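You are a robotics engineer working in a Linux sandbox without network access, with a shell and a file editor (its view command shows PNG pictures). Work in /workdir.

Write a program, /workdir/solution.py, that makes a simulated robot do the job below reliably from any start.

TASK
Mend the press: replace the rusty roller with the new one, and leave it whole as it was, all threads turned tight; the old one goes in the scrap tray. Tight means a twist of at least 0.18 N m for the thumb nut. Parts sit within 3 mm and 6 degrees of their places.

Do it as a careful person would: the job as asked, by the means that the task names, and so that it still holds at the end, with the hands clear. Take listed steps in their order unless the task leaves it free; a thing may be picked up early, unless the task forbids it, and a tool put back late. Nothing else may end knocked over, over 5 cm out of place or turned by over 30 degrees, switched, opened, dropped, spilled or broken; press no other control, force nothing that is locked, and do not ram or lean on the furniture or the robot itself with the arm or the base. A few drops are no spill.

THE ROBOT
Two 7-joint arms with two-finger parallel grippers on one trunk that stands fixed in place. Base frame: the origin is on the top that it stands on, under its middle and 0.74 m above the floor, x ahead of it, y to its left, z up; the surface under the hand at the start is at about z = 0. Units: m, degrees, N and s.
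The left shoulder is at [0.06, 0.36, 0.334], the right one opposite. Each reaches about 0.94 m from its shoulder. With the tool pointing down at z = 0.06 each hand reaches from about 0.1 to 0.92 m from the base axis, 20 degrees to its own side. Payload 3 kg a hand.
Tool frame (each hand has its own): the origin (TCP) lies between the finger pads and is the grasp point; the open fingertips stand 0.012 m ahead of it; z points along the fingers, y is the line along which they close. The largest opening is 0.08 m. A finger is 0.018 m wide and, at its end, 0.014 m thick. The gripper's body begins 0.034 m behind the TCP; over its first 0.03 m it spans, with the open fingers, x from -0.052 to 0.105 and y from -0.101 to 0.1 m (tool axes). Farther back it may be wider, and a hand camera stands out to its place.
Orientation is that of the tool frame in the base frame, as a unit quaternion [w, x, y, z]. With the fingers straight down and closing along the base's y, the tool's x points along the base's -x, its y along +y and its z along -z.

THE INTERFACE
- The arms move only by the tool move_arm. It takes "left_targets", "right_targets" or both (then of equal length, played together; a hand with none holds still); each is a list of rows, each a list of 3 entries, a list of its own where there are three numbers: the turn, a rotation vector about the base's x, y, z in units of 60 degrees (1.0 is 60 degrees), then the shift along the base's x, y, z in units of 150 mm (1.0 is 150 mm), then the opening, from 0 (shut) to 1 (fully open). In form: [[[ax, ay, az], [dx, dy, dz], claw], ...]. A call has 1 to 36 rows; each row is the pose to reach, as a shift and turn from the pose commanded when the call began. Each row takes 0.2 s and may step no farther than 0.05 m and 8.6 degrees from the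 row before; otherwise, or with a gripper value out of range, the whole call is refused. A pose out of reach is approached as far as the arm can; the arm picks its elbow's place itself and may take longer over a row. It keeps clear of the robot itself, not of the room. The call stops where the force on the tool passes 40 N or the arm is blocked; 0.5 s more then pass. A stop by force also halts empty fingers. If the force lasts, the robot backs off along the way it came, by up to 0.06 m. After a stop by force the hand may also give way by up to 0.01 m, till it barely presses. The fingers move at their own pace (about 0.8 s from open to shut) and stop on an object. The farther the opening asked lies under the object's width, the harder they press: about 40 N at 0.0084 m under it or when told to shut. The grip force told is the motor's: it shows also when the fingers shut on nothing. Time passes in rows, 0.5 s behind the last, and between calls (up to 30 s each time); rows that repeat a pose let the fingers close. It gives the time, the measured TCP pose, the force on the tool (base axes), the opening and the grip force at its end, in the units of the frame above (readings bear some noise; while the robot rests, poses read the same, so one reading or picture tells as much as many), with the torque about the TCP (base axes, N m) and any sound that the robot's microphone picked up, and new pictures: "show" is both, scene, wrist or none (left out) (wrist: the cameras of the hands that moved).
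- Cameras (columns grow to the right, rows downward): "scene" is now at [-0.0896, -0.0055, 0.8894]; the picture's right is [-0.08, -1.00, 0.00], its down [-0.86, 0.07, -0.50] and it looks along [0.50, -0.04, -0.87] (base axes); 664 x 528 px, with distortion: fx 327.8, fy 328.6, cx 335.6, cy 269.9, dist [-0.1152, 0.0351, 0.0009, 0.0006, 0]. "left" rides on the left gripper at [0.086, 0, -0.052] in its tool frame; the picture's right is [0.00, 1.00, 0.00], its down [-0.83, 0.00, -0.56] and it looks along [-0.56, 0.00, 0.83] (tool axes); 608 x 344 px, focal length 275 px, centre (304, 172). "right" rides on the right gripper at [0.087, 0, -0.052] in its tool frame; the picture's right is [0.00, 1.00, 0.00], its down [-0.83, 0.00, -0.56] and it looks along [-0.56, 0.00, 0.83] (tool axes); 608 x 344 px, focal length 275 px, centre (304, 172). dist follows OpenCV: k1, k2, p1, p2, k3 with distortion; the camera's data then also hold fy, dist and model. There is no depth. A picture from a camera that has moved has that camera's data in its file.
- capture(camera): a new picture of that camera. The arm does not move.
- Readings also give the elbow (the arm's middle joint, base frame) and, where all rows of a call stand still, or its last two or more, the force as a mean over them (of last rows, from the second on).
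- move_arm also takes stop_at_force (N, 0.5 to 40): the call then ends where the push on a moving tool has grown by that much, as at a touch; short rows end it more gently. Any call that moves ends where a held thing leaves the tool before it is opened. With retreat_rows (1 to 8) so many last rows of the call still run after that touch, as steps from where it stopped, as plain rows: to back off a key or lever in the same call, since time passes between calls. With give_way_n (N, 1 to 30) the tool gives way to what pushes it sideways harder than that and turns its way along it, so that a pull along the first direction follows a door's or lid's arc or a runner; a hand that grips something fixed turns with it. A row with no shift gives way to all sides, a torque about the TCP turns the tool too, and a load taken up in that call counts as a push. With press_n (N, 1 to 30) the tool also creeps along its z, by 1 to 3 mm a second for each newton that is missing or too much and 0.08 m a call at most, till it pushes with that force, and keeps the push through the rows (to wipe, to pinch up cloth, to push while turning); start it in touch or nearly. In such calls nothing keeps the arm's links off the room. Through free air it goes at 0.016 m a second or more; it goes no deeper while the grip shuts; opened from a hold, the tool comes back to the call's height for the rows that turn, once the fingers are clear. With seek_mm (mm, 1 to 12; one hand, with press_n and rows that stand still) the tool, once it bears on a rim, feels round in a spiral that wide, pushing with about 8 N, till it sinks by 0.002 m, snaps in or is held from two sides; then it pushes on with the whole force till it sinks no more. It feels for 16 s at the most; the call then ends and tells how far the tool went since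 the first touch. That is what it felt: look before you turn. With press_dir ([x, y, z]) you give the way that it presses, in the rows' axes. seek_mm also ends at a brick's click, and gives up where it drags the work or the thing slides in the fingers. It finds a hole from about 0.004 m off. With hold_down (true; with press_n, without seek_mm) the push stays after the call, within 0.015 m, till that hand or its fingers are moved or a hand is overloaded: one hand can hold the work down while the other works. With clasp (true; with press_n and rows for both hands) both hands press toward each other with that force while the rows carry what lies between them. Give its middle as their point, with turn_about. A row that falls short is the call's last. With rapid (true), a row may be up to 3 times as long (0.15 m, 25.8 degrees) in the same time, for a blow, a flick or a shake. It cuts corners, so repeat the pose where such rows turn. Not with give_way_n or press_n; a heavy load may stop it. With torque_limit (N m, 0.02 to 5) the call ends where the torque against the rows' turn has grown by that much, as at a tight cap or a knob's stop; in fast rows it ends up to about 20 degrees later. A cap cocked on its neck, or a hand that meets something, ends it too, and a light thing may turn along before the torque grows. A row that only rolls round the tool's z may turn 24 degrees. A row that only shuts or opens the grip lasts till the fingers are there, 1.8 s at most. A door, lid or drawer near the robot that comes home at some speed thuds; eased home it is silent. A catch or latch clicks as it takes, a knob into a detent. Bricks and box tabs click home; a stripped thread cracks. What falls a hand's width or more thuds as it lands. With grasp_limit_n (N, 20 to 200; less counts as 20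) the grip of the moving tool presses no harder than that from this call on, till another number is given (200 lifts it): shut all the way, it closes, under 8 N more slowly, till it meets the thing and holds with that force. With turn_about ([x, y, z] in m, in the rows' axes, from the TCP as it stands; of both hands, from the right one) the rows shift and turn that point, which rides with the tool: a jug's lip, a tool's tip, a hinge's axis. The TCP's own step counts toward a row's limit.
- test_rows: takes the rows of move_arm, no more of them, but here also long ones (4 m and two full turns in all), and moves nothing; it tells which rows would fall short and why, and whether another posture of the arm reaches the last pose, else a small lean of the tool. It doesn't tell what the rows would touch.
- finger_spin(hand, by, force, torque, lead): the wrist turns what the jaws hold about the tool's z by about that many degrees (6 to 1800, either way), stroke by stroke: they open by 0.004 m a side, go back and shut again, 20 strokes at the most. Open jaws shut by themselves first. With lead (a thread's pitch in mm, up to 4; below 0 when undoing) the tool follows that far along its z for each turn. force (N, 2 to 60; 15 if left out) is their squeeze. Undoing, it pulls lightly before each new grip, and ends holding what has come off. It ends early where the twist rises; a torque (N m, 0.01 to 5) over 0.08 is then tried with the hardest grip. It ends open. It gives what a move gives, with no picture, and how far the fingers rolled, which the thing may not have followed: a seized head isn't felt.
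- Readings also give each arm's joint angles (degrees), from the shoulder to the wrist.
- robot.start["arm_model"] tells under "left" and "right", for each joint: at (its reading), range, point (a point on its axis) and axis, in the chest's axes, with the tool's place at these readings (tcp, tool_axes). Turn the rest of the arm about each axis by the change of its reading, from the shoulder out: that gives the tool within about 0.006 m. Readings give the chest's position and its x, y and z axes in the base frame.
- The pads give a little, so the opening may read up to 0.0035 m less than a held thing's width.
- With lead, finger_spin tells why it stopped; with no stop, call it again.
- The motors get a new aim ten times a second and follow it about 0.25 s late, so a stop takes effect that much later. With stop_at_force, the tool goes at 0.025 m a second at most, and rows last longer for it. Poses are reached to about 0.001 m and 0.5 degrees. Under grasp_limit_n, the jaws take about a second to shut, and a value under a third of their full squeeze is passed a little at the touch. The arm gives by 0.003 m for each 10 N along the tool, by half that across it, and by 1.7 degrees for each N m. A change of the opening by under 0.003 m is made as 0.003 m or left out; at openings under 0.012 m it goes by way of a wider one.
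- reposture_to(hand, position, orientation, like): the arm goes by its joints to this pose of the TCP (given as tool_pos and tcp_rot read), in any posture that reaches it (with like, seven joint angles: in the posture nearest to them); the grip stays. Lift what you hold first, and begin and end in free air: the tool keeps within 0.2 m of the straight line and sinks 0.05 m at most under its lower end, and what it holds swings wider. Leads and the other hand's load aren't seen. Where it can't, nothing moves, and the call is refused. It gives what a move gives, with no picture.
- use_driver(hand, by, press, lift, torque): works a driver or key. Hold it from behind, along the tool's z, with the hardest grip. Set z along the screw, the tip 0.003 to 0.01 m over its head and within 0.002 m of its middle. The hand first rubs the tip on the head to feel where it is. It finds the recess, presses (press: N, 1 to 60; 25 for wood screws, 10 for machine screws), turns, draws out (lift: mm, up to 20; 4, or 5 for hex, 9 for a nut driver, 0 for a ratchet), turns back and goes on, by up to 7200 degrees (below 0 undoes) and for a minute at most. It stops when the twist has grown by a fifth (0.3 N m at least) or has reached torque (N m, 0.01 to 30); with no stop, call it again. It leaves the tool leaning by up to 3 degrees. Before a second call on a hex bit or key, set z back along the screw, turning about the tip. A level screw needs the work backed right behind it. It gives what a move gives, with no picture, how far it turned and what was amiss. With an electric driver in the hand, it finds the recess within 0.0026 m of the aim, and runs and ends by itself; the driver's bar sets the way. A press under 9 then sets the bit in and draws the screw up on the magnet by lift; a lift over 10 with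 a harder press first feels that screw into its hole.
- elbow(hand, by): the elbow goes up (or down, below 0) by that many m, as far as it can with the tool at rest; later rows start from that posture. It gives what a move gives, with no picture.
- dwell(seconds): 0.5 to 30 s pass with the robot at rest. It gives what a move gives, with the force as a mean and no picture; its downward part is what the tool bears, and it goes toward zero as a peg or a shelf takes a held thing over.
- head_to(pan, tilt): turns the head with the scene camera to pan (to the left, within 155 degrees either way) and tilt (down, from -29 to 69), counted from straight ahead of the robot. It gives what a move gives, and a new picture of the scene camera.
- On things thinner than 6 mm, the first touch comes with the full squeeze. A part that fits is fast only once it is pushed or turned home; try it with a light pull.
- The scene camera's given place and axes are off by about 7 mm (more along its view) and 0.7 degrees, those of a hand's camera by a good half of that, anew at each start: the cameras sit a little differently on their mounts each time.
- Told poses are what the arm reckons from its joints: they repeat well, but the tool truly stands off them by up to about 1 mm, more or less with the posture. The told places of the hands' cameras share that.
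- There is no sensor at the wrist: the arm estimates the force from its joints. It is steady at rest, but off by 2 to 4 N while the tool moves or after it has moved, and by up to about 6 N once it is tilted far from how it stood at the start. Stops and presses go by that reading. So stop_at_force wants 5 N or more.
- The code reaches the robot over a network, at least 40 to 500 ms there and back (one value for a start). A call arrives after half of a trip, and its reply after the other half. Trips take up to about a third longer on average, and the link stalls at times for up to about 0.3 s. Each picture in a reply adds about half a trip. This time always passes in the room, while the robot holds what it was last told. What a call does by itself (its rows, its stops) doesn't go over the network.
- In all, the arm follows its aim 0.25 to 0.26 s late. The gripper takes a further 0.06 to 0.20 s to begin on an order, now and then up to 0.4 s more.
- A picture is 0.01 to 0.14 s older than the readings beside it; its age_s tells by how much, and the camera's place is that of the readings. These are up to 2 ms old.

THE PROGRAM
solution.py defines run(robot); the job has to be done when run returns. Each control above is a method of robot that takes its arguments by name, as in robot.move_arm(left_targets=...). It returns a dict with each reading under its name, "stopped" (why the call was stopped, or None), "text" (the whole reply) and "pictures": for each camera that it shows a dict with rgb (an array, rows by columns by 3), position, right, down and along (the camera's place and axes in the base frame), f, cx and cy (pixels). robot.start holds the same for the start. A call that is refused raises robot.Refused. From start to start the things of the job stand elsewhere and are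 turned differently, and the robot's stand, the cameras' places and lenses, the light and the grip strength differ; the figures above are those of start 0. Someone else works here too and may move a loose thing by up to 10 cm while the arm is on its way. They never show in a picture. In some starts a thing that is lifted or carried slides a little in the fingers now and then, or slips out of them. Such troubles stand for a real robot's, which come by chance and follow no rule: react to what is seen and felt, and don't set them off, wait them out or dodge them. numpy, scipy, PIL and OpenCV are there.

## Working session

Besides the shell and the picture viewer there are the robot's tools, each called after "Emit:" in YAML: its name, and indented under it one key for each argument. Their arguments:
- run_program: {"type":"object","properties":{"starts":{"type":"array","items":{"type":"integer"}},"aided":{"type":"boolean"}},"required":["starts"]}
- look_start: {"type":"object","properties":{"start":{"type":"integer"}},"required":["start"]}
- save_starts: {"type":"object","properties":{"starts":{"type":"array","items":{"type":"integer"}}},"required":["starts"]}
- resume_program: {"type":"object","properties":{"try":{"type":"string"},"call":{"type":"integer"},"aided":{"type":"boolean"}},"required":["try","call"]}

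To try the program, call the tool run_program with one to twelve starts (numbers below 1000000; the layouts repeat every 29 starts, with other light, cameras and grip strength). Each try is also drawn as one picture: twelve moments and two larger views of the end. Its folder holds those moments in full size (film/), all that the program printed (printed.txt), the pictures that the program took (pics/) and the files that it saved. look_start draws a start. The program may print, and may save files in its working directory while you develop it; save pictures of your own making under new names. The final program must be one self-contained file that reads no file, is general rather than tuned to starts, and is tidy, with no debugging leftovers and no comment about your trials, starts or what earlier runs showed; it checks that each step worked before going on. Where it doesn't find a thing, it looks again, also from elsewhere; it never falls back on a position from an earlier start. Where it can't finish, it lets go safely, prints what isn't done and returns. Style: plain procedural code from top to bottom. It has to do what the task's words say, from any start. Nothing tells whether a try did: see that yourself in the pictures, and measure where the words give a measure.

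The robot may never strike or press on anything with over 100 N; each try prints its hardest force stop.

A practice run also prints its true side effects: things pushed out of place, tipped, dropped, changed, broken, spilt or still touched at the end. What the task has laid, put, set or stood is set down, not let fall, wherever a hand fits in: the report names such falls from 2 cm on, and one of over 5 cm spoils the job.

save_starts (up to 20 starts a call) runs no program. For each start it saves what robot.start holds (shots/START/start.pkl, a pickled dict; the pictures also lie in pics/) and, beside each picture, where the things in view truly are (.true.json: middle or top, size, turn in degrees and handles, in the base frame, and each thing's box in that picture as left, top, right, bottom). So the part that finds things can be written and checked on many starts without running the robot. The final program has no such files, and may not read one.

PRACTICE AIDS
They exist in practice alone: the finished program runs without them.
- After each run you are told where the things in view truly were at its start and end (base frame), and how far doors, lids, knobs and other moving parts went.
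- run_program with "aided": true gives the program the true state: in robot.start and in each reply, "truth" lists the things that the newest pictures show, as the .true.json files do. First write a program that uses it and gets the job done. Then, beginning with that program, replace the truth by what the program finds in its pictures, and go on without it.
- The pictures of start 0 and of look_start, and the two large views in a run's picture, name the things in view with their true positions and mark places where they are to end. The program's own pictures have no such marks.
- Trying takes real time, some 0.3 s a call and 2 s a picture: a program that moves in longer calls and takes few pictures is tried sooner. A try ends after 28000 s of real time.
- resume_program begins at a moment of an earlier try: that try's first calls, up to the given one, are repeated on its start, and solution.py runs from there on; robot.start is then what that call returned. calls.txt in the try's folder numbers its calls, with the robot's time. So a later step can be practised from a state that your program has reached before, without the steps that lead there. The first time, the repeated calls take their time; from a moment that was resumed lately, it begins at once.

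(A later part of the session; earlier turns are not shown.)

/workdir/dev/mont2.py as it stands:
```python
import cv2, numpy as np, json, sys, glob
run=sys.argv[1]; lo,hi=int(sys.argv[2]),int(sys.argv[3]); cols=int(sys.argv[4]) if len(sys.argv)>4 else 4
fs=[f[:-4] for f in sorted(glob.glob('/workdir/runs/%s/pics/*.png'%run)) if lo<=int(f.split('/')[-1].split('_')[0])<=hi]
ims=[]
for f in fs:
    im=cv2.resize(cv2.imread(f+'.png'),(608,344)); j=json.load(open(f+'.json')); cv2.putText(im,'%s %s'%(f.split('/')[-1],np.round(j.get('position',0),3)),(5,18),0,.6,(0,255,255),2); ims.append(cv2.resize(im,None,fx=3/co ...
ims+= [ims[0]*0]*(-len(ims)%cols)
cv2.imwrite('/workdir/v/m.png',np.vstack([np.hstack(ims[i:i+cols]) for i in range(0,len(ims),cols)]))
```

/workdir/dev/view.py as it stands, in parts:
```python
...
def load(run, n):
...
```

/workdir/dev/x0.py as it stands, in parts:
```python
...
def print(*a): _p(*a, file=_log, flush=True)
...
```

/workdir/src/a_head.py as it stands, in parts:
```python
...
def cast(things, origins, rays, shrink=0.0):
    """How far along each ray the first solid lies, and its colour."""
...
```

View /workdir/v/m.png

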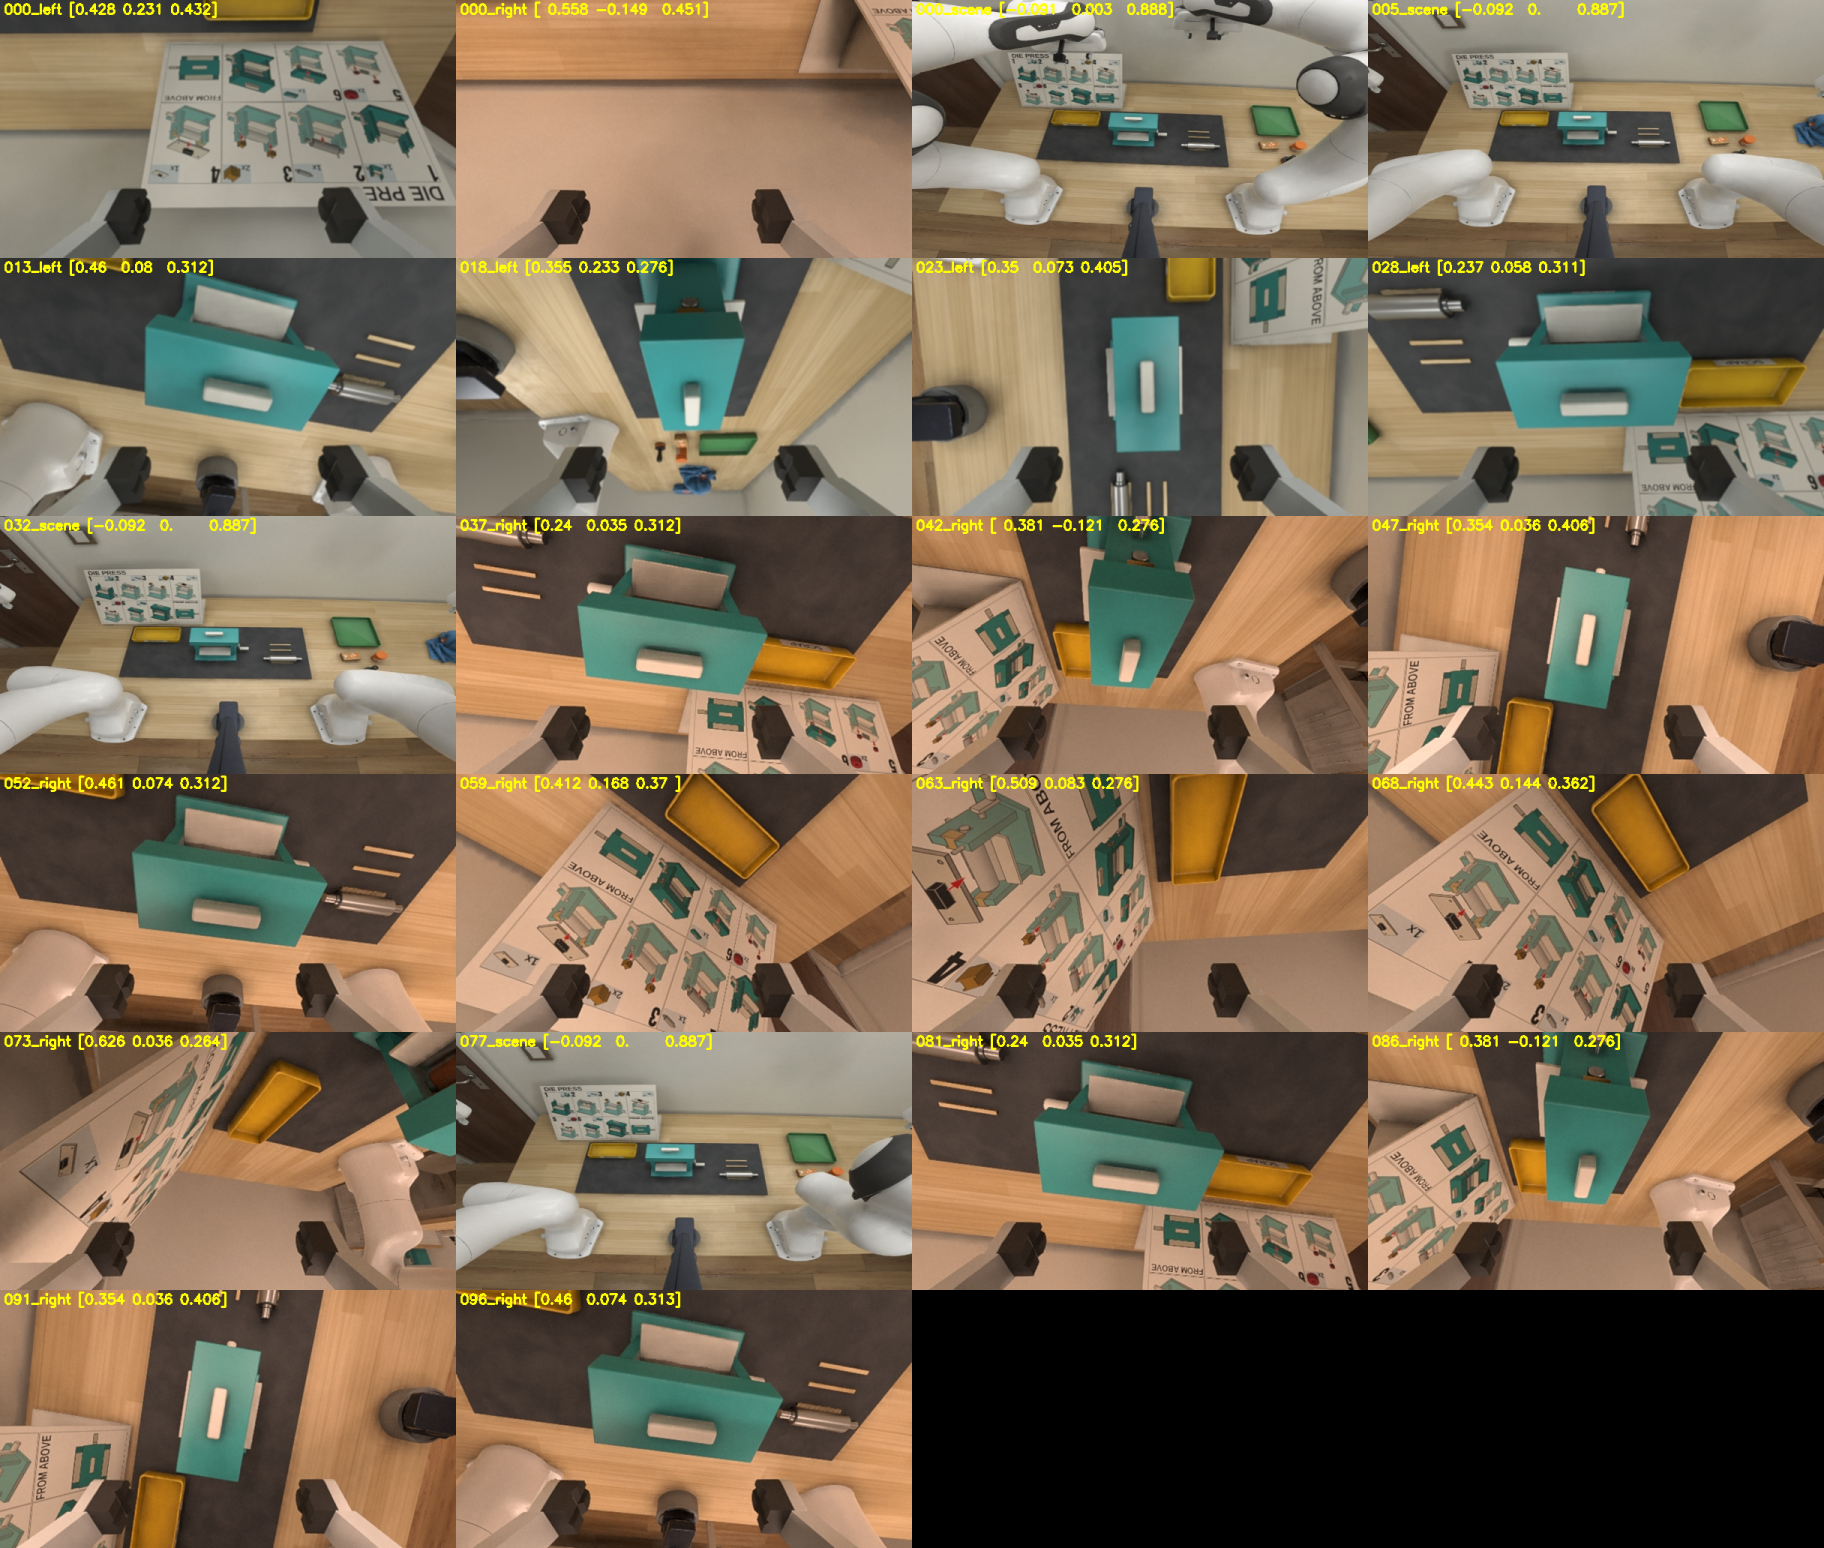

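```bash
cd /workdir && python3 dev/mont2.py 031_start132 0 125
```

```text
(no output)
```

View /workdir/v/m.png

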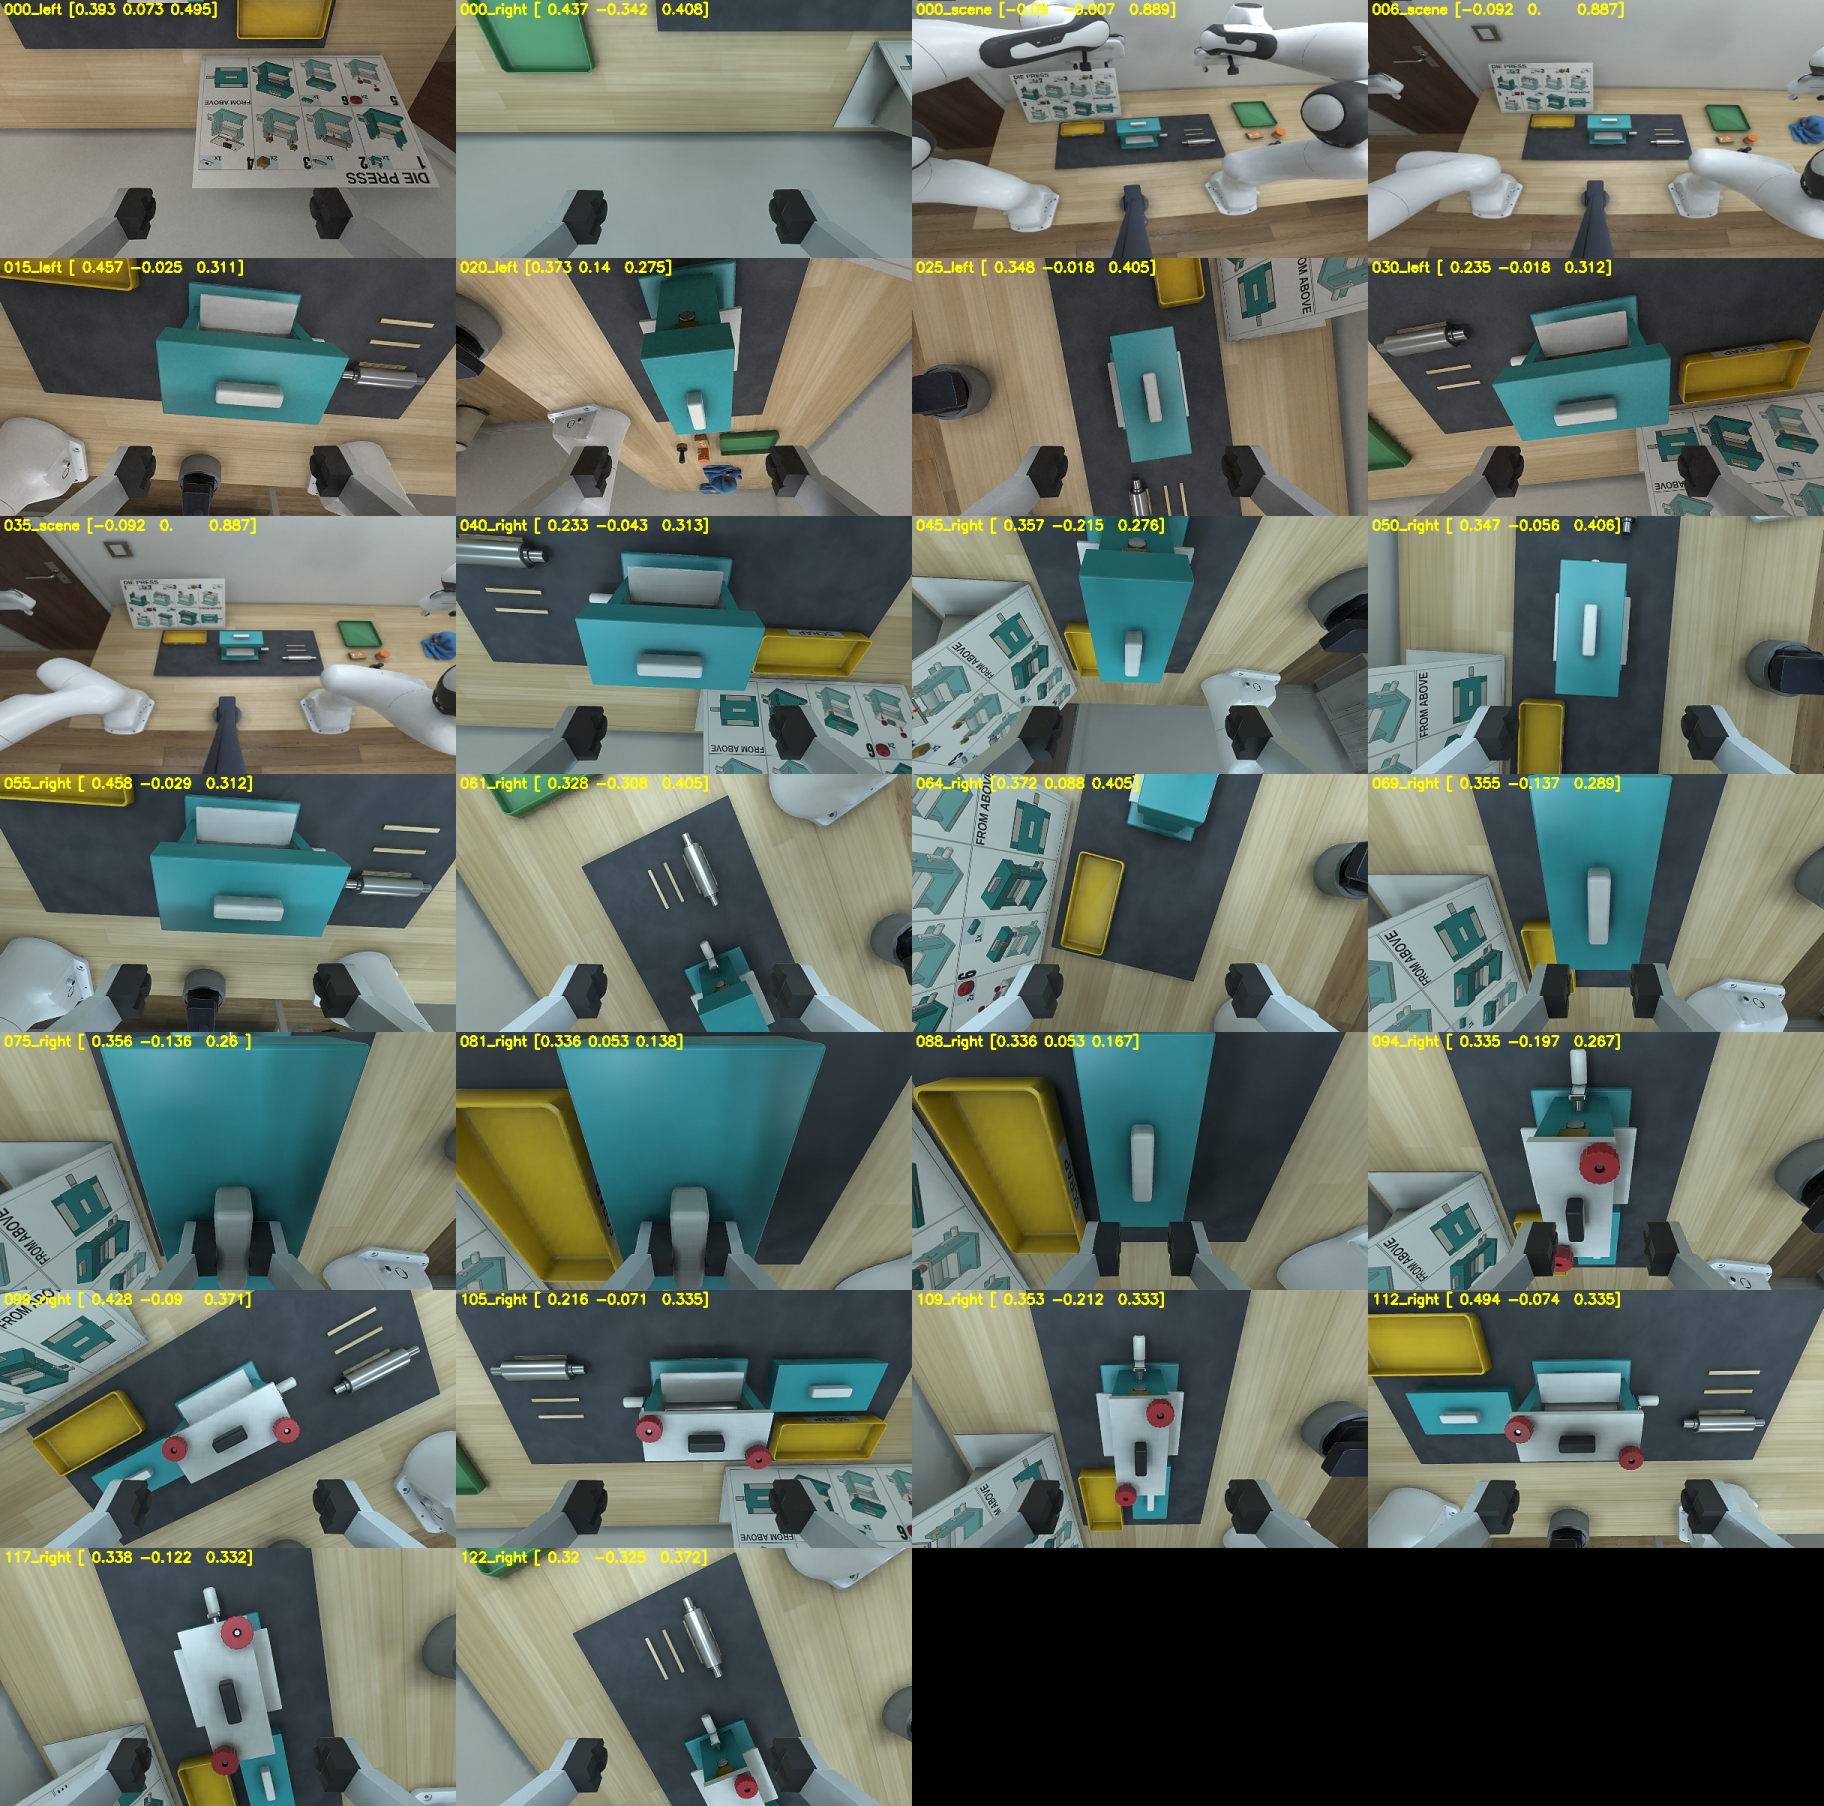

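```bash
cd /workdir && cat > dev/t_cast.py <<'EOF'
import cv2, numpy as np, glob, json, pickle, re
from PIL import Image
runs={}
for r in sorted(glob.glob('/workdir/runs/0*_start*')):
    fs=sorted(glob.glob(r+'/pics/*.png'))
    s=int(r.split('start')[1])
    if sum('_left' in f for f in fs)>=5 and sum('_right' in f for f in fs)>=7 and int(r.split('/')[-1][:3])>=12 and any('/0%02d_left'%k in f for f in fs for k in range(8,20)): runs[s]=r
print(len(runs), sorted(runs))
pickle.dump(runs,open('/workdir/dev/runs.pkl','wb'))
acc=[]
for s,r in runs.items():
    for h in ('left','right'):
        fs=[f for f in sorted(glob.glob(r+'/pics/*_%s.png'%h)) if '/000' not in f][:4]
        acc.append(np.mean([np.array(Image.open(f).convert('RGB'),np.float32) for f in fs],0).astype(np.uint8))
acc=np.array(acc)
m=acc.mean(0); cv2.imwrite('/workdir/v/m.png',cv2.resize(np.vstack([m,acc[0],acc[-3]])[...,::-1],None,fx=2,fy=2)[:1500])
EOF
python3 dev/t_cast.py
```

```text
91 [6, 15, 24, 26, 28, 29, 30, 31, 32, 33, 34, 35, 36, 37, 38, 39, 40, 41, 42, 43, 44, 45, 46, 47, 48, 49, 50, 51, 52, 53, 54, 55, 56, 57, 58, 59, 60, 61, 62, 63, 64, 65, 66, 67, 68, 69, 70, 71, 72, 73, 74, 75, 76, 77, 78, 100, 101, 102, 103, 104, 105, 106, 107, 108, 109, 110, 111, 112, 113, 114, 115, 116, 117, 118, 119, 120, 121, 122, 123, 124, 125, 126, 127, 128, 129, 130, 131, 132, 133, 134, 135][ WARN:0@14.543] global loadsave.cpp:1063 imwrite_ Unsupported depth image for selected encoder is fallbacked to CV_8U.
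```

View /workdir/v/m.png

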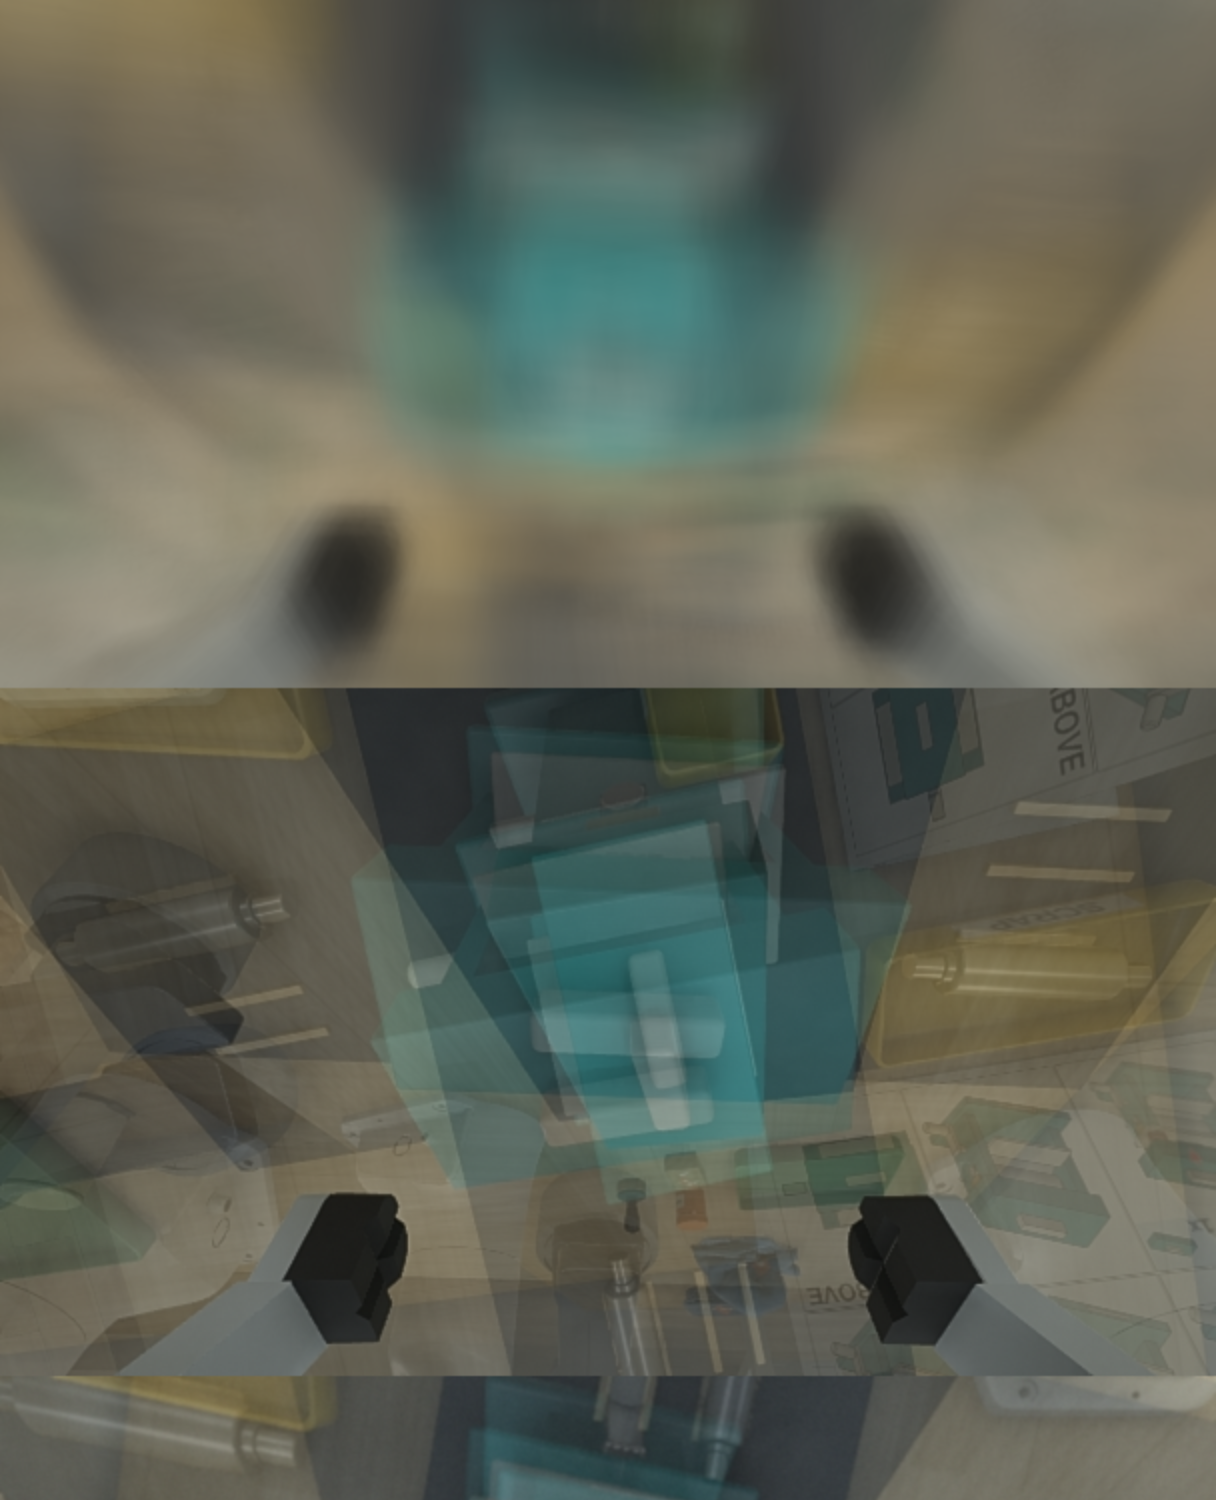

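```bash
cd /workdir && cat > dev/t_cast2.py <<'EOF'
import cv2, numpy as np, glob, json, pickle, re
from PIL import Image
runs=pickle.load(open('/workdir/dev/runs.pkl','rb'))
def chroma(c): c=np.log(np.maximum(c,1)); return np.stack([c[...,0]-c[...,1],c[...,2]-c[...,1]],-1)
def links(im): return np.median(np.vstack([im[326:344,105:135].reshape(-1,3),im[326:344,473:503].reshape(-1,3)]),0)
rows=[]
for s,r in runs.items():
    for h in ('left','right'):
        fs=sorted(glob.glob(r+'/pics/*_%s.png'%h))[:5]
        ims=[cv2.GaussianBlur(np.array(Image.open(f).convert('RGB'),np.float32),(0,0),1) for f in fs]
        L=np.array([links(i) for i in ims]); w=np.median(L[1:],0); 
        top=ims[3]*w.mean()/w
        hs,st,li=cv2.split(cv2.cvtColor(np.float32(top),cv2.COLOR_RGB2HSV))
        mat=np.median(ims[3][(st<.3)&(li<95)&(np.arange(344)<240)[:,None]],0); wood=np.median(ims[3][(abs(hs-38)<18)&(st>.18)&(st<.6)&(li>100)],0); teal=np.median(ims[3][(abs(hs-178)<26)&(st>.35)],0)
        c=np.zeros_like(st,bool); c[120:220,270:340]=1
        white=np.median(ims[3][c&(st<.2)&(li>140)],0)
        rows.append(np.r_[s,h=='right',chroma(w),chroma(L[0])-chroma(w),abs(chroma(L[1:])-chroma(w)).max(0),chroma(mat)-chroma(w),chroma(wood)-chroma(w),chroma(teal)-chroma(w),chroma(white)-chroma(w),w.mean(),mat.max(),wood.max(),white.max()])
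rows=np.array(rows); np.save('/tmp/cast.npy',rows)
names='s h linkR linkB st-R st-B devR devB matR matB woodR woodB tealR tealB whR whB link mat wood white'.split()
np.set_printoptions(precision=3,suppress=True,linewidth=200)
for n,c in zip(names[2:],rows.T[2:]): print('%-6s'%n, np.nanpercentile(c,[0,5,25,50,75,95,100]), '%.3f'%np.nanstd(c), 'worst', rows[np.nanargmax(abs(c-np.nanmedian(c))),:2])
for k in np.argsort(-abs(rows[:,2]-rows[:,3]-np.median(rows[:,2]-rows[:,3])))[:10]: print(rows[k])
EOF
python3 dev/t_cast2.py
```

```text
linkR  [-0.143 -0.073 -0.041 -0.017  0.01   0.036  0.203] 0.039 worst [133.   1.]
linkB  [-0.197 -0.135 -0.094 -0.067 -0.039 -0.003  0.017] 0.040 worst [133.   1.]
st-R   [-0.051 -0.027 -0.017 -0.011 -0.005  0.004  0.022] 0.010 worst [131.   0.]
st-B   [-0.024 -0.007  0.006  0.018  0.026  0.041  0.139] 0.018 worst [32.  1.]
devR   [0.003 0.007 0.014 0.02  0.025 0.037 0.125] 0.014 worst [129.   0.]
devB   [0.002 0.013 0.026 0.04  0.053 0.072 0.203] 0.025 worst [108.   0.]
matR   [-0.072 -0.038 -0.026 -0.02  -0.013 -0.005  0.005] 0.010 worst [112.   0.]
matB   [0.031 0.039 0.053 0.063 0.073 0.087 0.191] 0.018 worst [32.  1.]
woodR  [0.084 0.123 0.131 0.137 0.144 0.152 0.163] 0.010 worst [112.   0.]
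woodB  [-0.255 -0.242 -0.228 -0.216 -0.206 -0.191 -0.119] 0.018 worst [32.  1.]
tealR  [-0.767 -0.731 -0.695 -0.671 -0.642 -0.595 -0.548] 0.040 worst [77.  1.]
tealB  [0.025 0.032 0.045 0.054 0.063 0.08  0.176] 0.018 worst [32.  1.]
whR    [-0.065 -0.028 -0.003  0.005  0.013  0.021  0.03 ] 0.016 worst [67.  0.]
whB    [-0.021 -0.014 -0.002  0.009  0.02   0.036  0.131] 0.019 worst [32.  1.]
link   [ 35.458 100.755 111.035 120.822 130.281 145.849 166.425] 16.223 worst [6. 0.]
mat    [44.757 50.568 57.337 61.315 65.575 74.064 84.241] 7.121 worst [126.   1.]
wood   [128.158 142.35  158.536 169.412 178.621 199.151 215.257] 17.087 worst [61.  0.]
white  [154.438 164.937 184.657 196.587 212.798 232.377 246.103] 20.249 worst [133.   1.]
[133.      1.      0.203  -0.197  -0.018   0.034   0.023   0.064  -0.001   0.059   0.127  -0.199  -0.627   0.068  -0.025   0.027 136.164  74.07  207.806 246.103]
[131.      0.      0.072  -0.187  -0.051   0.104   0.065   0.103  -0.061   0.153   0.098  -0.154  -0.72    0.15   -0.043   0.104 128.191  55.521 162.278 188.344]
[132.      1.     -0.143   0.015  -0.011   0.013   0.02    0.053  -0.038   0.083   0.139  -0.208  -0.595   0.066   0.01    0.018 113.31   71.109 151.118 224.254]
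[ 62.      0.     -0.125   0.01   -0.005   0.002   0.021   0.011  -0.022   0.047   0.163  -0.252  -0.732   0.032   0.03   -0.021 115.617  49.589 132.379 162.875]
[ 45.      1.      0.061  -0.151  -0.009   0.029   0.026   0.073  -0.012   0.079   0.128  -0.194  -0.705   0.074  -0.007   0.037 118.164  80.424 211.959 244.891]
[ 73.      1.     -0.097   0.016  -0.017   0.022   0.019   0.04   -0.029   0.062   0.143  -0.228  -0.658   0.044   0.016  -0.004 125.143  62.893 147.817 204.493]
[ 24.      1.     -0.099   0.008  -0.001  -0.003   0.011   0.031  -0.017   0.052   0.147  -0.229  -0.625   0.038  -0.025  -0.004 126.469  78.364 182.718 216.428]
[ 32.      0.     -0.097  -0.003  -0.015   0.017   0.014   0.024  -0.022   0.055   0.151  -0.238  -0.689   0.041   0.02   -0.009 128.595  59.328 155.249 183.235]
[  6.      0.      0.035  -0.152  -0.005  -0.018   0.018   0.046  -0.038   0.071   0.115  -0.213  -0.76    0.067  -0.014   0.029  35.458  48.756 144.784 164.913]
[ 75.      1.      0.041  -0.137  -0.009   0.023   0.024   0.059  -0.017   0.064   0.129  -0.212  -0.717   0.06   -0.001   0.024 107.386  51.602 148.772 181.358]
```

Emit:
save_starts:
  starts: [200,201,202,203,204,205,206,207,208,209,210,211,212,213,214,215,216,217,218,219]

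```text
shots/200: start.pkl, pics/000_scene.true.json, pics/000_right.true.json, pics/000_left.true.json
shots/201: start.pkl, pics/000_scene.true.json, pics/000_right.true.json, pics/000_left.true.json
shots/202: start.pkl, pics/000_scene.true.json, pics/000_right.true.json, pics/000_left.true.json
shots/203: start.pkl, pics/000_scene.true.json, pics/000_right.true.json, pics/000_left.true.json
shots/204: start.pkl, pics/000_scene.true.json, pics/000_right.true.json, pics/000_left.true.json
shots/205: start.pkl, pics/000_scene.true.json, pics/000_right.true.json, pics/000_left.true.json
shots/206: start.pkl, pics/000_scene.true.json, pics/000_right.true.json, pics/000_left.true.json
shots/207: start.pkl, pics/000_scene.true.json, pics/000_right.true.json, pics/000_left.true.json
shots/208: start.pkl, pics/000_scene.true.json, pics/000_right.true.json, pics/000_left.true.json
shots/209: start.pkl, pics/000_scene.true.json, pics/000_right.true.json, pics/000_left.true.json
shots/210: start.pkl, pics/000_scene.true.json, pics/000_right.true.json, pics/000_left.true.json
shots/211: start.pkl, pics/000_scene.true.json, pics/000_right.true.json, pics/000_left.true.json
shots/212: start.pkl, pics/000_scene.true.json, pics/000_right.true.json, pics/000_left.true.json
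shots/213: start.pkl, pics/000_scene.true.json, pics/000_right.true.json, pics/000_left.true.json
shots/214: start.pkl, pics/000_scene.true.json, pics/000_right.true.json, pics/000_left.true.json
shots/215: start.pkl, pics/000_scene.true.json, pics/000_right.true.json, pics/000_left.true.json
shots/216: start.pkl, pics/000_scene.true.json, pics/000_right.true.json, pics/000_left.true.json
shots/217: start.pkl, pics/000_scene.true.json, pics/000_right.true.json, pics/000_left.true.json
shots/218: start.pkl, pics/000_scene.true.json, pics/000_right.true.json, pics/000_left.true.json
shots/219: start.pkl, pics/000_scene.true.json, pics/000_right.true.json, pics/000_left.true.json
```

```bash
cd /workdir && cat > dev/t_cast3.py <<'EOF'
import cv2, numpy as np, glob, json, pickle, re
from PIL import Image
np.set_printoptions(precision=3,suppress=True,linewidth=220)
for r in ('031_start126','031_start132','029_start115'):
    out=[]
    for f in sorted(glob.glob('/workdir/runs/%s/pics/*_right.png'%r))[:44]:
        im=cv2.GaussianBlur(np.array(Image.open(f).convert('RGB'),np.float32),(0,0),.7); l=im.max(2); p=l-im.min(2)<.3*l
        c=np.log(im+1); rb=c[...,0]-c[...,2]; w=(rb>.15)&(rb<.55)&(l>100)
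        out.append((np.median(l[p&(l<95)]), np.median(l[w]) if w.sum()>3000 else 0, im.mean()))
    print(r); print(np.array(out).T.round().astype(int))
EOF
python3 dev/t_cast3.py
```

```text
031_start126
[[ 49  79  71  79  66  80  77  78  73  64  58  73  83  75  67  75  78  56  62  78  72  63  61  75  73  59  63  73  66  56  63  76  81  56  47  51  78  51  55  72  65  70  82  54]
 [187 204 195 212 184 210 210 210 201 191 180 200 204 226 203 211 220 180 181 216 200 206 193 205 200 180 195 215 199 168 180 212 223 170 165 176 212 147 166 215 203 205 223 169]
 [159 123 130 146 115 152 149 148 139 109 109 130 145  94  91 150 139  85 106 158 146 132 117 128 121 107 123 137 121 110 127 135 135 100  93 100 139 106 112 136 121 132 146 104]]
031_start132
[[ 72  67  70  65  70  72  67  69  71  55  51  68  72  73  69  73  70  72  71  72  67  65  68  62  68  77  80  68  70  72  74  74  73  72  76  71  70  57  78  77  65  76  66  71]
 [158 148 157 150 151 157 136 155 145 142 135 156 144 153 157 160 156 164 149 165 147 129 143 142 152 154 166 155 151 151 150 168 153 157 156 158 152 119 165 161 149 169 133 148]
 [131  98 114 113 104 126 119 120 111  88  88 112 113 100 112 108 116 127  97 118  98 107  92 100 101 110 109 111 102 113 101 126 105 129 103 115 103 103 130 105 106 115  99  96]]
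029_start115
[[ 52  51  59  55  53  55  52  56  65  42  39  54  61  63  47  52  58  45  43  49  58  42  44  59  56  41  39  47  43  35  36  52  55  45  43  41  57  36  35  47  44  49  56  38]
 [144 146 163 157 153 150 152 162 157 140 135 160 159 207 157 155 167 160 141 149 172 148 151 170 167 147 141 148 143 129 135 156 160 131 123 138 168 132 131 150 152 155 165 134]
 [114  84 106 105  93 106 103 110 106  79  78 101 103  76  66 108  91  67  73 107 127  95  89  99  86  80  85  90  80  71  85  94  91  71  63  69 108  84  72  85  73  93 105  81]]
```

Emit:
save_starts:
  starts: [220,221,222,223,224,225,226,227,228,229,230,231,232,233,234,235,236,237,238,239]

```text
shots/220: start.pkl, pics/000_scene.true.json, pics/000_right.true.json, pics/000_left.true.json
shots/221: start.pkl, pics/000_scene.true.json, pics/000_right.true.json, pics/000_left.true.json
shots/222: start.pkl, pics/000_scene.true.json, pics/000_right.true.json, pics/000_left.true.json
shots/223: start.pkl, pics/000_scene.true.json, pics/000_right.true.json, pics/000_left.true.json
shots/224: start.pkl, pics/000_scene.true.json, pics/000_right.true.json, pics/000_left.true.json
shots/225: start.pkl, pics/000_scene.true.json, pics/000_right.true.json, pics/000_left.true.json
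shots/226: start.pkl, pics/000_scene.true.json, pics/000_right.true.json, pics/000_left.true.json
shots/227: start.pkl, pics/000_scene.true.json, pics/000_right.true.json, pics/000_left.true.json
shots/228: start.pkl, pics/000_scene.true.json, pics/000_right.true.json, pics/000_left.true.json
shots/229: start.pkl, pics/000_scene.true.json, pics/000_right.true.json, pics/000_left.true.json
shots/230: start.pkl, pics/000_scene.true.json, pics/000_right.true.json, pics/000_left.true.json
shots/231: start.pkl, pics/000_scene.true.json, pics/000_right.true.json, pics/000_left.true.json
shots/232: start.pkl, pics/000_scene.true.json, pics/000_right.true.json, pics/000_left.true.json
shots/233: start.pkl, pics/000_scene.true.json, pics/000_right.true.json, pics/000_left.true.json
shots/234: start.pkl, pics/000_scene.true.json, pics/000_right.true.json, pics/000_left.true.json
shots/235: start.pkl, pics/000_scene.true.json, pics/000_right.true.json, pics/000_left.true.json
shots/236: start.pkl, pics/000_scene.true.json, pics/000_right.true.json, pics/000_left.true.json
shots/237: start.pkl, pics/000_scene.true.json, pics/000_right.true.json, pics/000_left.true.json
shots/238: start.pkl, pics/000_scene.true.json, pics/000_right.true.json, pics/000_left.true.json
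shots/239: start.pkl, pics/000_scene.true.json, pics/000_right.true.json, pics/000_left.true.json
```

Emit:
save_starts:
  starts: [240,241,242,243,244,245,246,247,248,249,250,251,252,253,254,255,256,257,258,259]

```text
shots/240: start.pkl, pics/000_scene.true.json, pics/000_right.true.json, pics/000_left.true.json
shots/241: start.pkl, pics/000_scene.true.json, pics/000_right.true.json, pics/000_left.true.json
shots/242: start.pkl, pics/000_scene.true.json, pics/000_right.true.json, pics/000_left.true.json
shots/243: start.pkl, pics/000_scene.true.json, pics/000_right.true.json, pics/000_left.true.json
shots/244: start.pkl, pics/000_scene.true.json, pics/000_right.true.json, pics/000_left.true.json
shots/245: start.pkl, pics/000_scene.true.json, pics/000_right.true.json, pics/000_left.true.json
shots/246: start.pkl, pics/000_scene.true.json, pics/000_right.true.json, pics/000_left.true.json
shots/247: start.pkl, pics/000_scene.true.json, pics/000_right.true.json, pics/000_left.true.json
shots/248: start.pkl, pics/000_scene.true.json, pics/000_right.true.json, pics/000_left.true.json
shots/249: start.pkl, pics/000_scene.true.json, pics/000_right.true.json, pics/000_left.true.json
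shots/250: start.pkl, pics/000_scene.true.json, pics/000_right.true.json, pics/000_left.true.json
shots/251: start.pkl, pics/000_scene.true.json, pics/000_right.true.json, pics/000_left.true.json
shots/252: start.pkl, pics/000_scene.true.json, pics/000_right.true.json, pics/000_left.true.json
shots/253: start.pkl, pics/000_scene.true.json, pics/000_right.true.json, pics/000_left.true.json
shots/254: start.pkl, pics/000_scene.true.json, pics/000_right.true.json, pics/000_left.true.json
shots/255: start.pkl, pics/000_scene.true.json, pics/000_right.true.json, pics/000_left.true.json
shots/256: start.pkl, pics/000_scene.true.json, pics/000_right.true.json, pics/000_left.true.json
shots/257: start.pkl, pics/000_scene.true.json, pics/000_right.true.json, pics/000_left.true.json
shots/258: start.pkl, pics/000_scene.true.json, pics/000_right.true.json, pics/000_left.true.json
shots/259: start.pkl, pics/000_scene.true.json, pics/000_right.true.json, pics/000_left.true.json
```

Emit:
save_starts:
  starts: [260,261,262,263,264,265,266,267,268,269,270,271,272,273,274,275,276,277,278,279]

```text
shots/260: start.pkl, pics/000_scene.true.json, pics/000_right.true.json, pics/000_left.true.json
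shots/261: start.pkl, pics/000_scene.true.json, pics/000_right.true.json, pics/000_left.true.json
shots/262: start.pkl, pics/000_scene.true.json, pics/000_right.true.json, pics/000_left.true.json
shots/263: start.pkl, pics/000_scene.true.json, pics/000_right.true.json, pics/000_left.true.json
shots/264: start.pkl, pics/000_scene.true.json, pics/000_right.true.json, pics/000_left.true.json
shots/265: start.pkl, pics/000_scene.true.json, pics/000_right.true.json, pics/000_left.true.json
shots/266: start.pkl, pics/000_scene.true.json, pics/000_right.true.json, pics/000_left.true.json
shots/267: start.pkl, pics/000_scene.true.json, pics/000_right.true.json, pics/000_left.true.json
shots/268: start.pkl, pics/000_scene.true.json, pics/000_right.true.json, pics/000_left.true.json
shots/269: start.pkl, pics/000_scene.true.json, pics/000_right.true.json, pics/000_left.true.json
shots/270: start.pkl, pics/000_scene.true.json, pics/000_right.true.json, pics/000_left.true.json
shots/271: start.pkl, pics/000_scene.true.json, pics/000_right.true.json, pics/000_left.true.json
shots/272: start.pkl, pics/000_scene.true.json, pics/000_right.true.json, pics/000_left.true.json
shots/273: start.pkl, pics/000_scene.true.json, pics/000_right.true.json, pics/000_left.true.json
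shots/274: start.pkl, pics/000_scene.true.json, pics/000_right.true.json, pics/000_left.true.json
shots/275: start.pkl, pics/000_scene.true.json, pics/000_right.true.json, pics/000_left.true.json
shots/276: start.pkl, pics/000_scene.true.json, pics/000_right.true.json, pics/000_left.true.json
shots/277: start.pkl, pics/000_scene.true.json, pics/000_right.true.json, pics/000_left.true.json
shots/278: start.pkl, pics/000_scene.true.json, pics/000_right.true.json, pics/000_left.true.json
shots/279: start.pkl, pics/000_scene.true.json, pics/000_right.true.json, pics/000_left.true.json
```

Emit:
save_starts:
  starts: [280,281,282,283,284,285,286,287,288,289,290,291,292,293,294,295,296,297,298,299]

```text
shots/280: start.pkl, pics/000_scene.true.json, pics/000_right.true.json, pics/000_left.true.json
shots/281: start.pkl, pics/000_scene.true.json, pics/000_right.true.json, pics/000_left.true.json
shots/282: start.pkl, pics/000_scene.true.json, pics/000_right.true.json, pics/000_left.true.json
shots/283: start.pkl, pics/000_scene.true.json, pics/000_right.true.json, pics/000_left.true.json
shots/284: start.pkl, pics/000_scene.true.json, pics/000_right.true.json, pics/000_left.true.json
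shots/285: start.pkl, pics/000_scene.true.json, pics/000_right.true.json, pics/000_left.true.json
shots/286: start.pkl, pics/000_scene.true.json, pics/000_right.true.json, pics/000_left.true.json
shots/287: start.pkl, pics/000_scene.true.json, pics/000_right.true.json, pics/000_left.true.json
shots/288: start.pkl, pics/000_scene.true.json, pics/000_right.true.json, pics/000_left.true.json
shots/289: start.pkl, pics/000_scene.true.json, pics/000_right.true.json, pics/000_left.true.json
shots/290: start.pkl, pics/000_scene.true.json, pics/000_right.true.json, pics/000_left.true.json
shots/291: start.pkl, pics/000_scene.true.json, pics/000_right.true.json, pics/000_left.true.json
shots/292: start.pkl, pics/000_scene.true.json, pics/000_right.true.json, pics/000_left.true.json
shots/293: start.pkl, pics/000_scene.true.json, pics/000_right.true.json, pics/000_left.true.json
shots/294: start.pkl, pics/000_scene.true.json, pics/000_right.true.json, pics/000_left.true.json
shots/295: start.pkl, pics/000_scene.true.json, pics/000_right.true.json, pics/000_left.true.json
shots/296: start.pkl, pics/000_scene.true.json, pics/000_right.true.json, pics/000_left.true.json
shots/297: start.pkl, pics/000_scene.true.json, pics/000_right.true.json, pics/000_left.true.json
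shots/298: start.pkl, pics/000_scene.true.json, pics/000_right.true.json, pics/000_left.true.json
shots/299: start.pkl, pics/000_scene.true.json, pics/000_right.true.json, pics/000_left.true.json
```

Emit:
save_starts:
  starts: [300,301,302,303,304,305,306,307,308,309,310,311,312,313,314,315,316,317,318,319]

```text
shots/300: start.pkl, pics/000_scene.true.json, pics/000_right.true.json, pics/000_left.true.json
shots/301: start.pkl, pics/000_scene.true.json, pics/000_right.true.json, pics/000_left.true.json
shots/302: start.pkl, pics/000_scene.true.json, pics/000_right.true.json, pics/000_left.true.json
shots/303: start.pkl, pics/000_scene.true.json, pics/000_right.true.json, pics/000_left.true.json
shots/304: start.pkl, pics/000_scene.true.json, pics/000_right.true.json, pics/000_left.true.json
shots/305: start.pkl, pics/000_scene.true.json, pics/000_right.true.json, pics/000_left.true.json
shots/306: start.pkl, pics/000_scene.true.json, pics/000_right.true.json, pics/000_left.true.json
shots/307: start.pkl, pics/000_scene.true.json, pics/000_right.true.json, pics/000_left.true.json
shots/308: start.pkl, pics/000_scene.true.json, pics/000_right.true.json, pics/000_left.true.json
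shots/309: start.pkl, pics/000_scene.true.json, pics/000_right.true.json, pics/000_left.true.json
shots/310: start.pkl, pics/000_scene.true.json, pics/000_right.true.json, pics/000_left.true.json
shots/311: start.pkl, pics/000_scene.true.json, pics/000_right.true.json, pics/000_left.true.json
shots/312: start.pkl, pics/000_scene.true.json, pics/000_right.true.json, pics/000_left.true.json
shots/313: start.pkl, pics/000_scene.true.json, pics/000_right.true.json, pics/000_left.true.json
shots/314: start.pkl, pics/000_scene.true.json, pics/000_right.true.json, pics/000_left.true.json
shots/315: start.pkl, pics/000_scene.true.json, pics/000_right.true.json, pics/000_left.true.json
shots/316: start.pkl, pics/000_scene.true.json, pics/000_right.true.json, pics/000_left.true.json
shots/317: start.pkl, pics/000_scene.true.json, pics/000_right.true.json, pics/000_left.true.json
shots/318: start.pkl, pics/000_scene.true.json, pics/000_right.true.json, pics/000_left.true.json
shots/319: start.pkl, pics/000_scene.true.json, pics/000_right.true.json, pics/000_left.true.json
```

Emit:
save_starts:
  starts: [320,321,322,323,324,325,326,327,328,329,330,331,332,333,334,335,336,337,338,339]

```text
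shots/320: start.pkl, pics/000_scene.true.json, pics/000_right.true.json, pics/000_left.true.json
shots/321: start.pkl, pics/000_scene.true.json, pics/000_right.true.json, pics/000_left.true.json
shots/322: start.pkl, pics/000_scene.true.json, pics/000_right.true.json, pics/000_left.true.json
shots/323: start.pkl, pics/000_scene.true.json, pics/000_right.true.json, pics/000_left.true.json
shots/324: start.pkl, pics/000_scene.true.json, pics/000_right.true.json, pics/000_left.true.json
shots/325: start.pkl, pics/000_scene.true.json, pics/000_right.true.json, pics/000_left.true.json
shots/326: start.pkl, pics/000_scene.true.json, pics/000_right.true.json, pics/000_left.true.json
shots/327: start.pkl, pics/000_scene.true.json, pics/000_right.true.json, pics/000_left.true.json
shots/328: start.pkl, pics/000_scene.true.json, pics/000_right.true.json, pics/000_left.true.json
shots/329: start.pkl, pics/000_scene.true.json, pics/000_right.true.json, pics/000_left.true.json
shots/330: start.pkl, pics/000_scene.true.json, pics/000_right.true.json, pics/000_left.true.json
shots/331: start.pkl, pics/000_scene.true.json, pics/000_right.true.json, pics/000_left.true.json
shots/332: start.pkl, pics/000_scene.true.json, pics/000_right.true.json, pics/000_left.true.json
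shots/333: start.pkl, pics/000_scene.true.json, pics/000_right.true.json, pics/000_left.true.json
shots/334: start.pkl, pics/000_scene.true.json, pics/000_right.true.json, pics/000_left.true.json
shots/335: start.pkl, pics/000_scene.true.json, pics/000_right.true.json, pics/000_left.true.json
shots/336: start.pkl, pics/000_scene.true.json, pics/000_right.true.json, pics/000_left.true.json
shots/337: start.pkl, pics/000_scene.true.json, pics/000_right.true.json, pics/000_left.true.json
shots/338: start.pkl, pics/000_scene.true.json, pics/000_right.true.json, pics/000_left.true.json
shots/339: start.pkl, pics/000_scene.true.json, pics/000_right.true.json, pics/000_left.true.json
```

Emit:
save_starts:
  starts: [340,341,342,343,344,345,346,347,348,349,350,351,352,353,354,355,356,357,358,359]

```text
shots/340: start.pkl, pics/000_scene.true.json, pics/000_right.true.json, pics/000_left.true.json
shots/341: start.pkl, pics/000_scene.true.json, pics/000_right.true.json, pics/000_left.true.json
shots/342: start.pkl, pics/000_scene.true.json, pics/000_right.true.json, pics/000_left.true.json
shots/343: start.pkl, pics/000_scene.true.json, pics/000_right.true.json, pics/000_left.true.json
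shots/344: start.pkl, pics/000_scene.true.json, pics/000_right.true.json, pics/000_left.true.json
shots/345: start.pkl, pics/000_scene.true.json, pics/000_right.true.json, pics/000_left.true.json
shots/346: start.pkl, pics/000_scene.true.json, pics/000_right.true.json, pics/000_left.true.json
shots/347: start.pkl, pics/000_scene.true.json, pics/000_right.true.json, pics/000_left.true.json
shots/348: start.pkl, pics/000_scene.true.json, pics/000_right.true.json, pics/000_left.true.json
shots/349: start.pkl, pics/000_scene.true.json, pics/000_right.true.json, pics/000_left.true.json
shots/350: start.pkl, pics/000_scene.true.json, pics/000_right.true.json, pics/000_left.true.json
shots/351: start.pkl, pics/000_scene.true.json, pics/000_right.true.json, pics/000_left.true.json
shots/352: start.pkl, pics/000_scene.true.json, pics/000_right.true.json, pics/000_left.true.json
shots/353: start.pkl, pics/000_scene.true.json, pics/000_right.true.json, pics/000_left.true.json
shots/354: start.pkl, pics/000_scene.true.json, pics/000_right.true.json, pics/000_left.true.json
shots/355: start.pkl, pics/000_scene.true.json, pics/000_right.true.json, pics/000_left.true.json
shots/356: start.pkl, pics/000_scene.true.json, pics/000_right.true.json, pics/000_left.true.json
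shots/357: start.pkl, pics/000_scene.true.json, pics/000_right.true.json, pics/000_left.true.json
shots/358: start.pkl, pics/000_scene.true.json, pics/000_right.true.json, pics/000_left.true.json
shots/359: start.pkl, pics/000_scene.true.json, pics/000_right.true.json, pics/000_left.true.json
```

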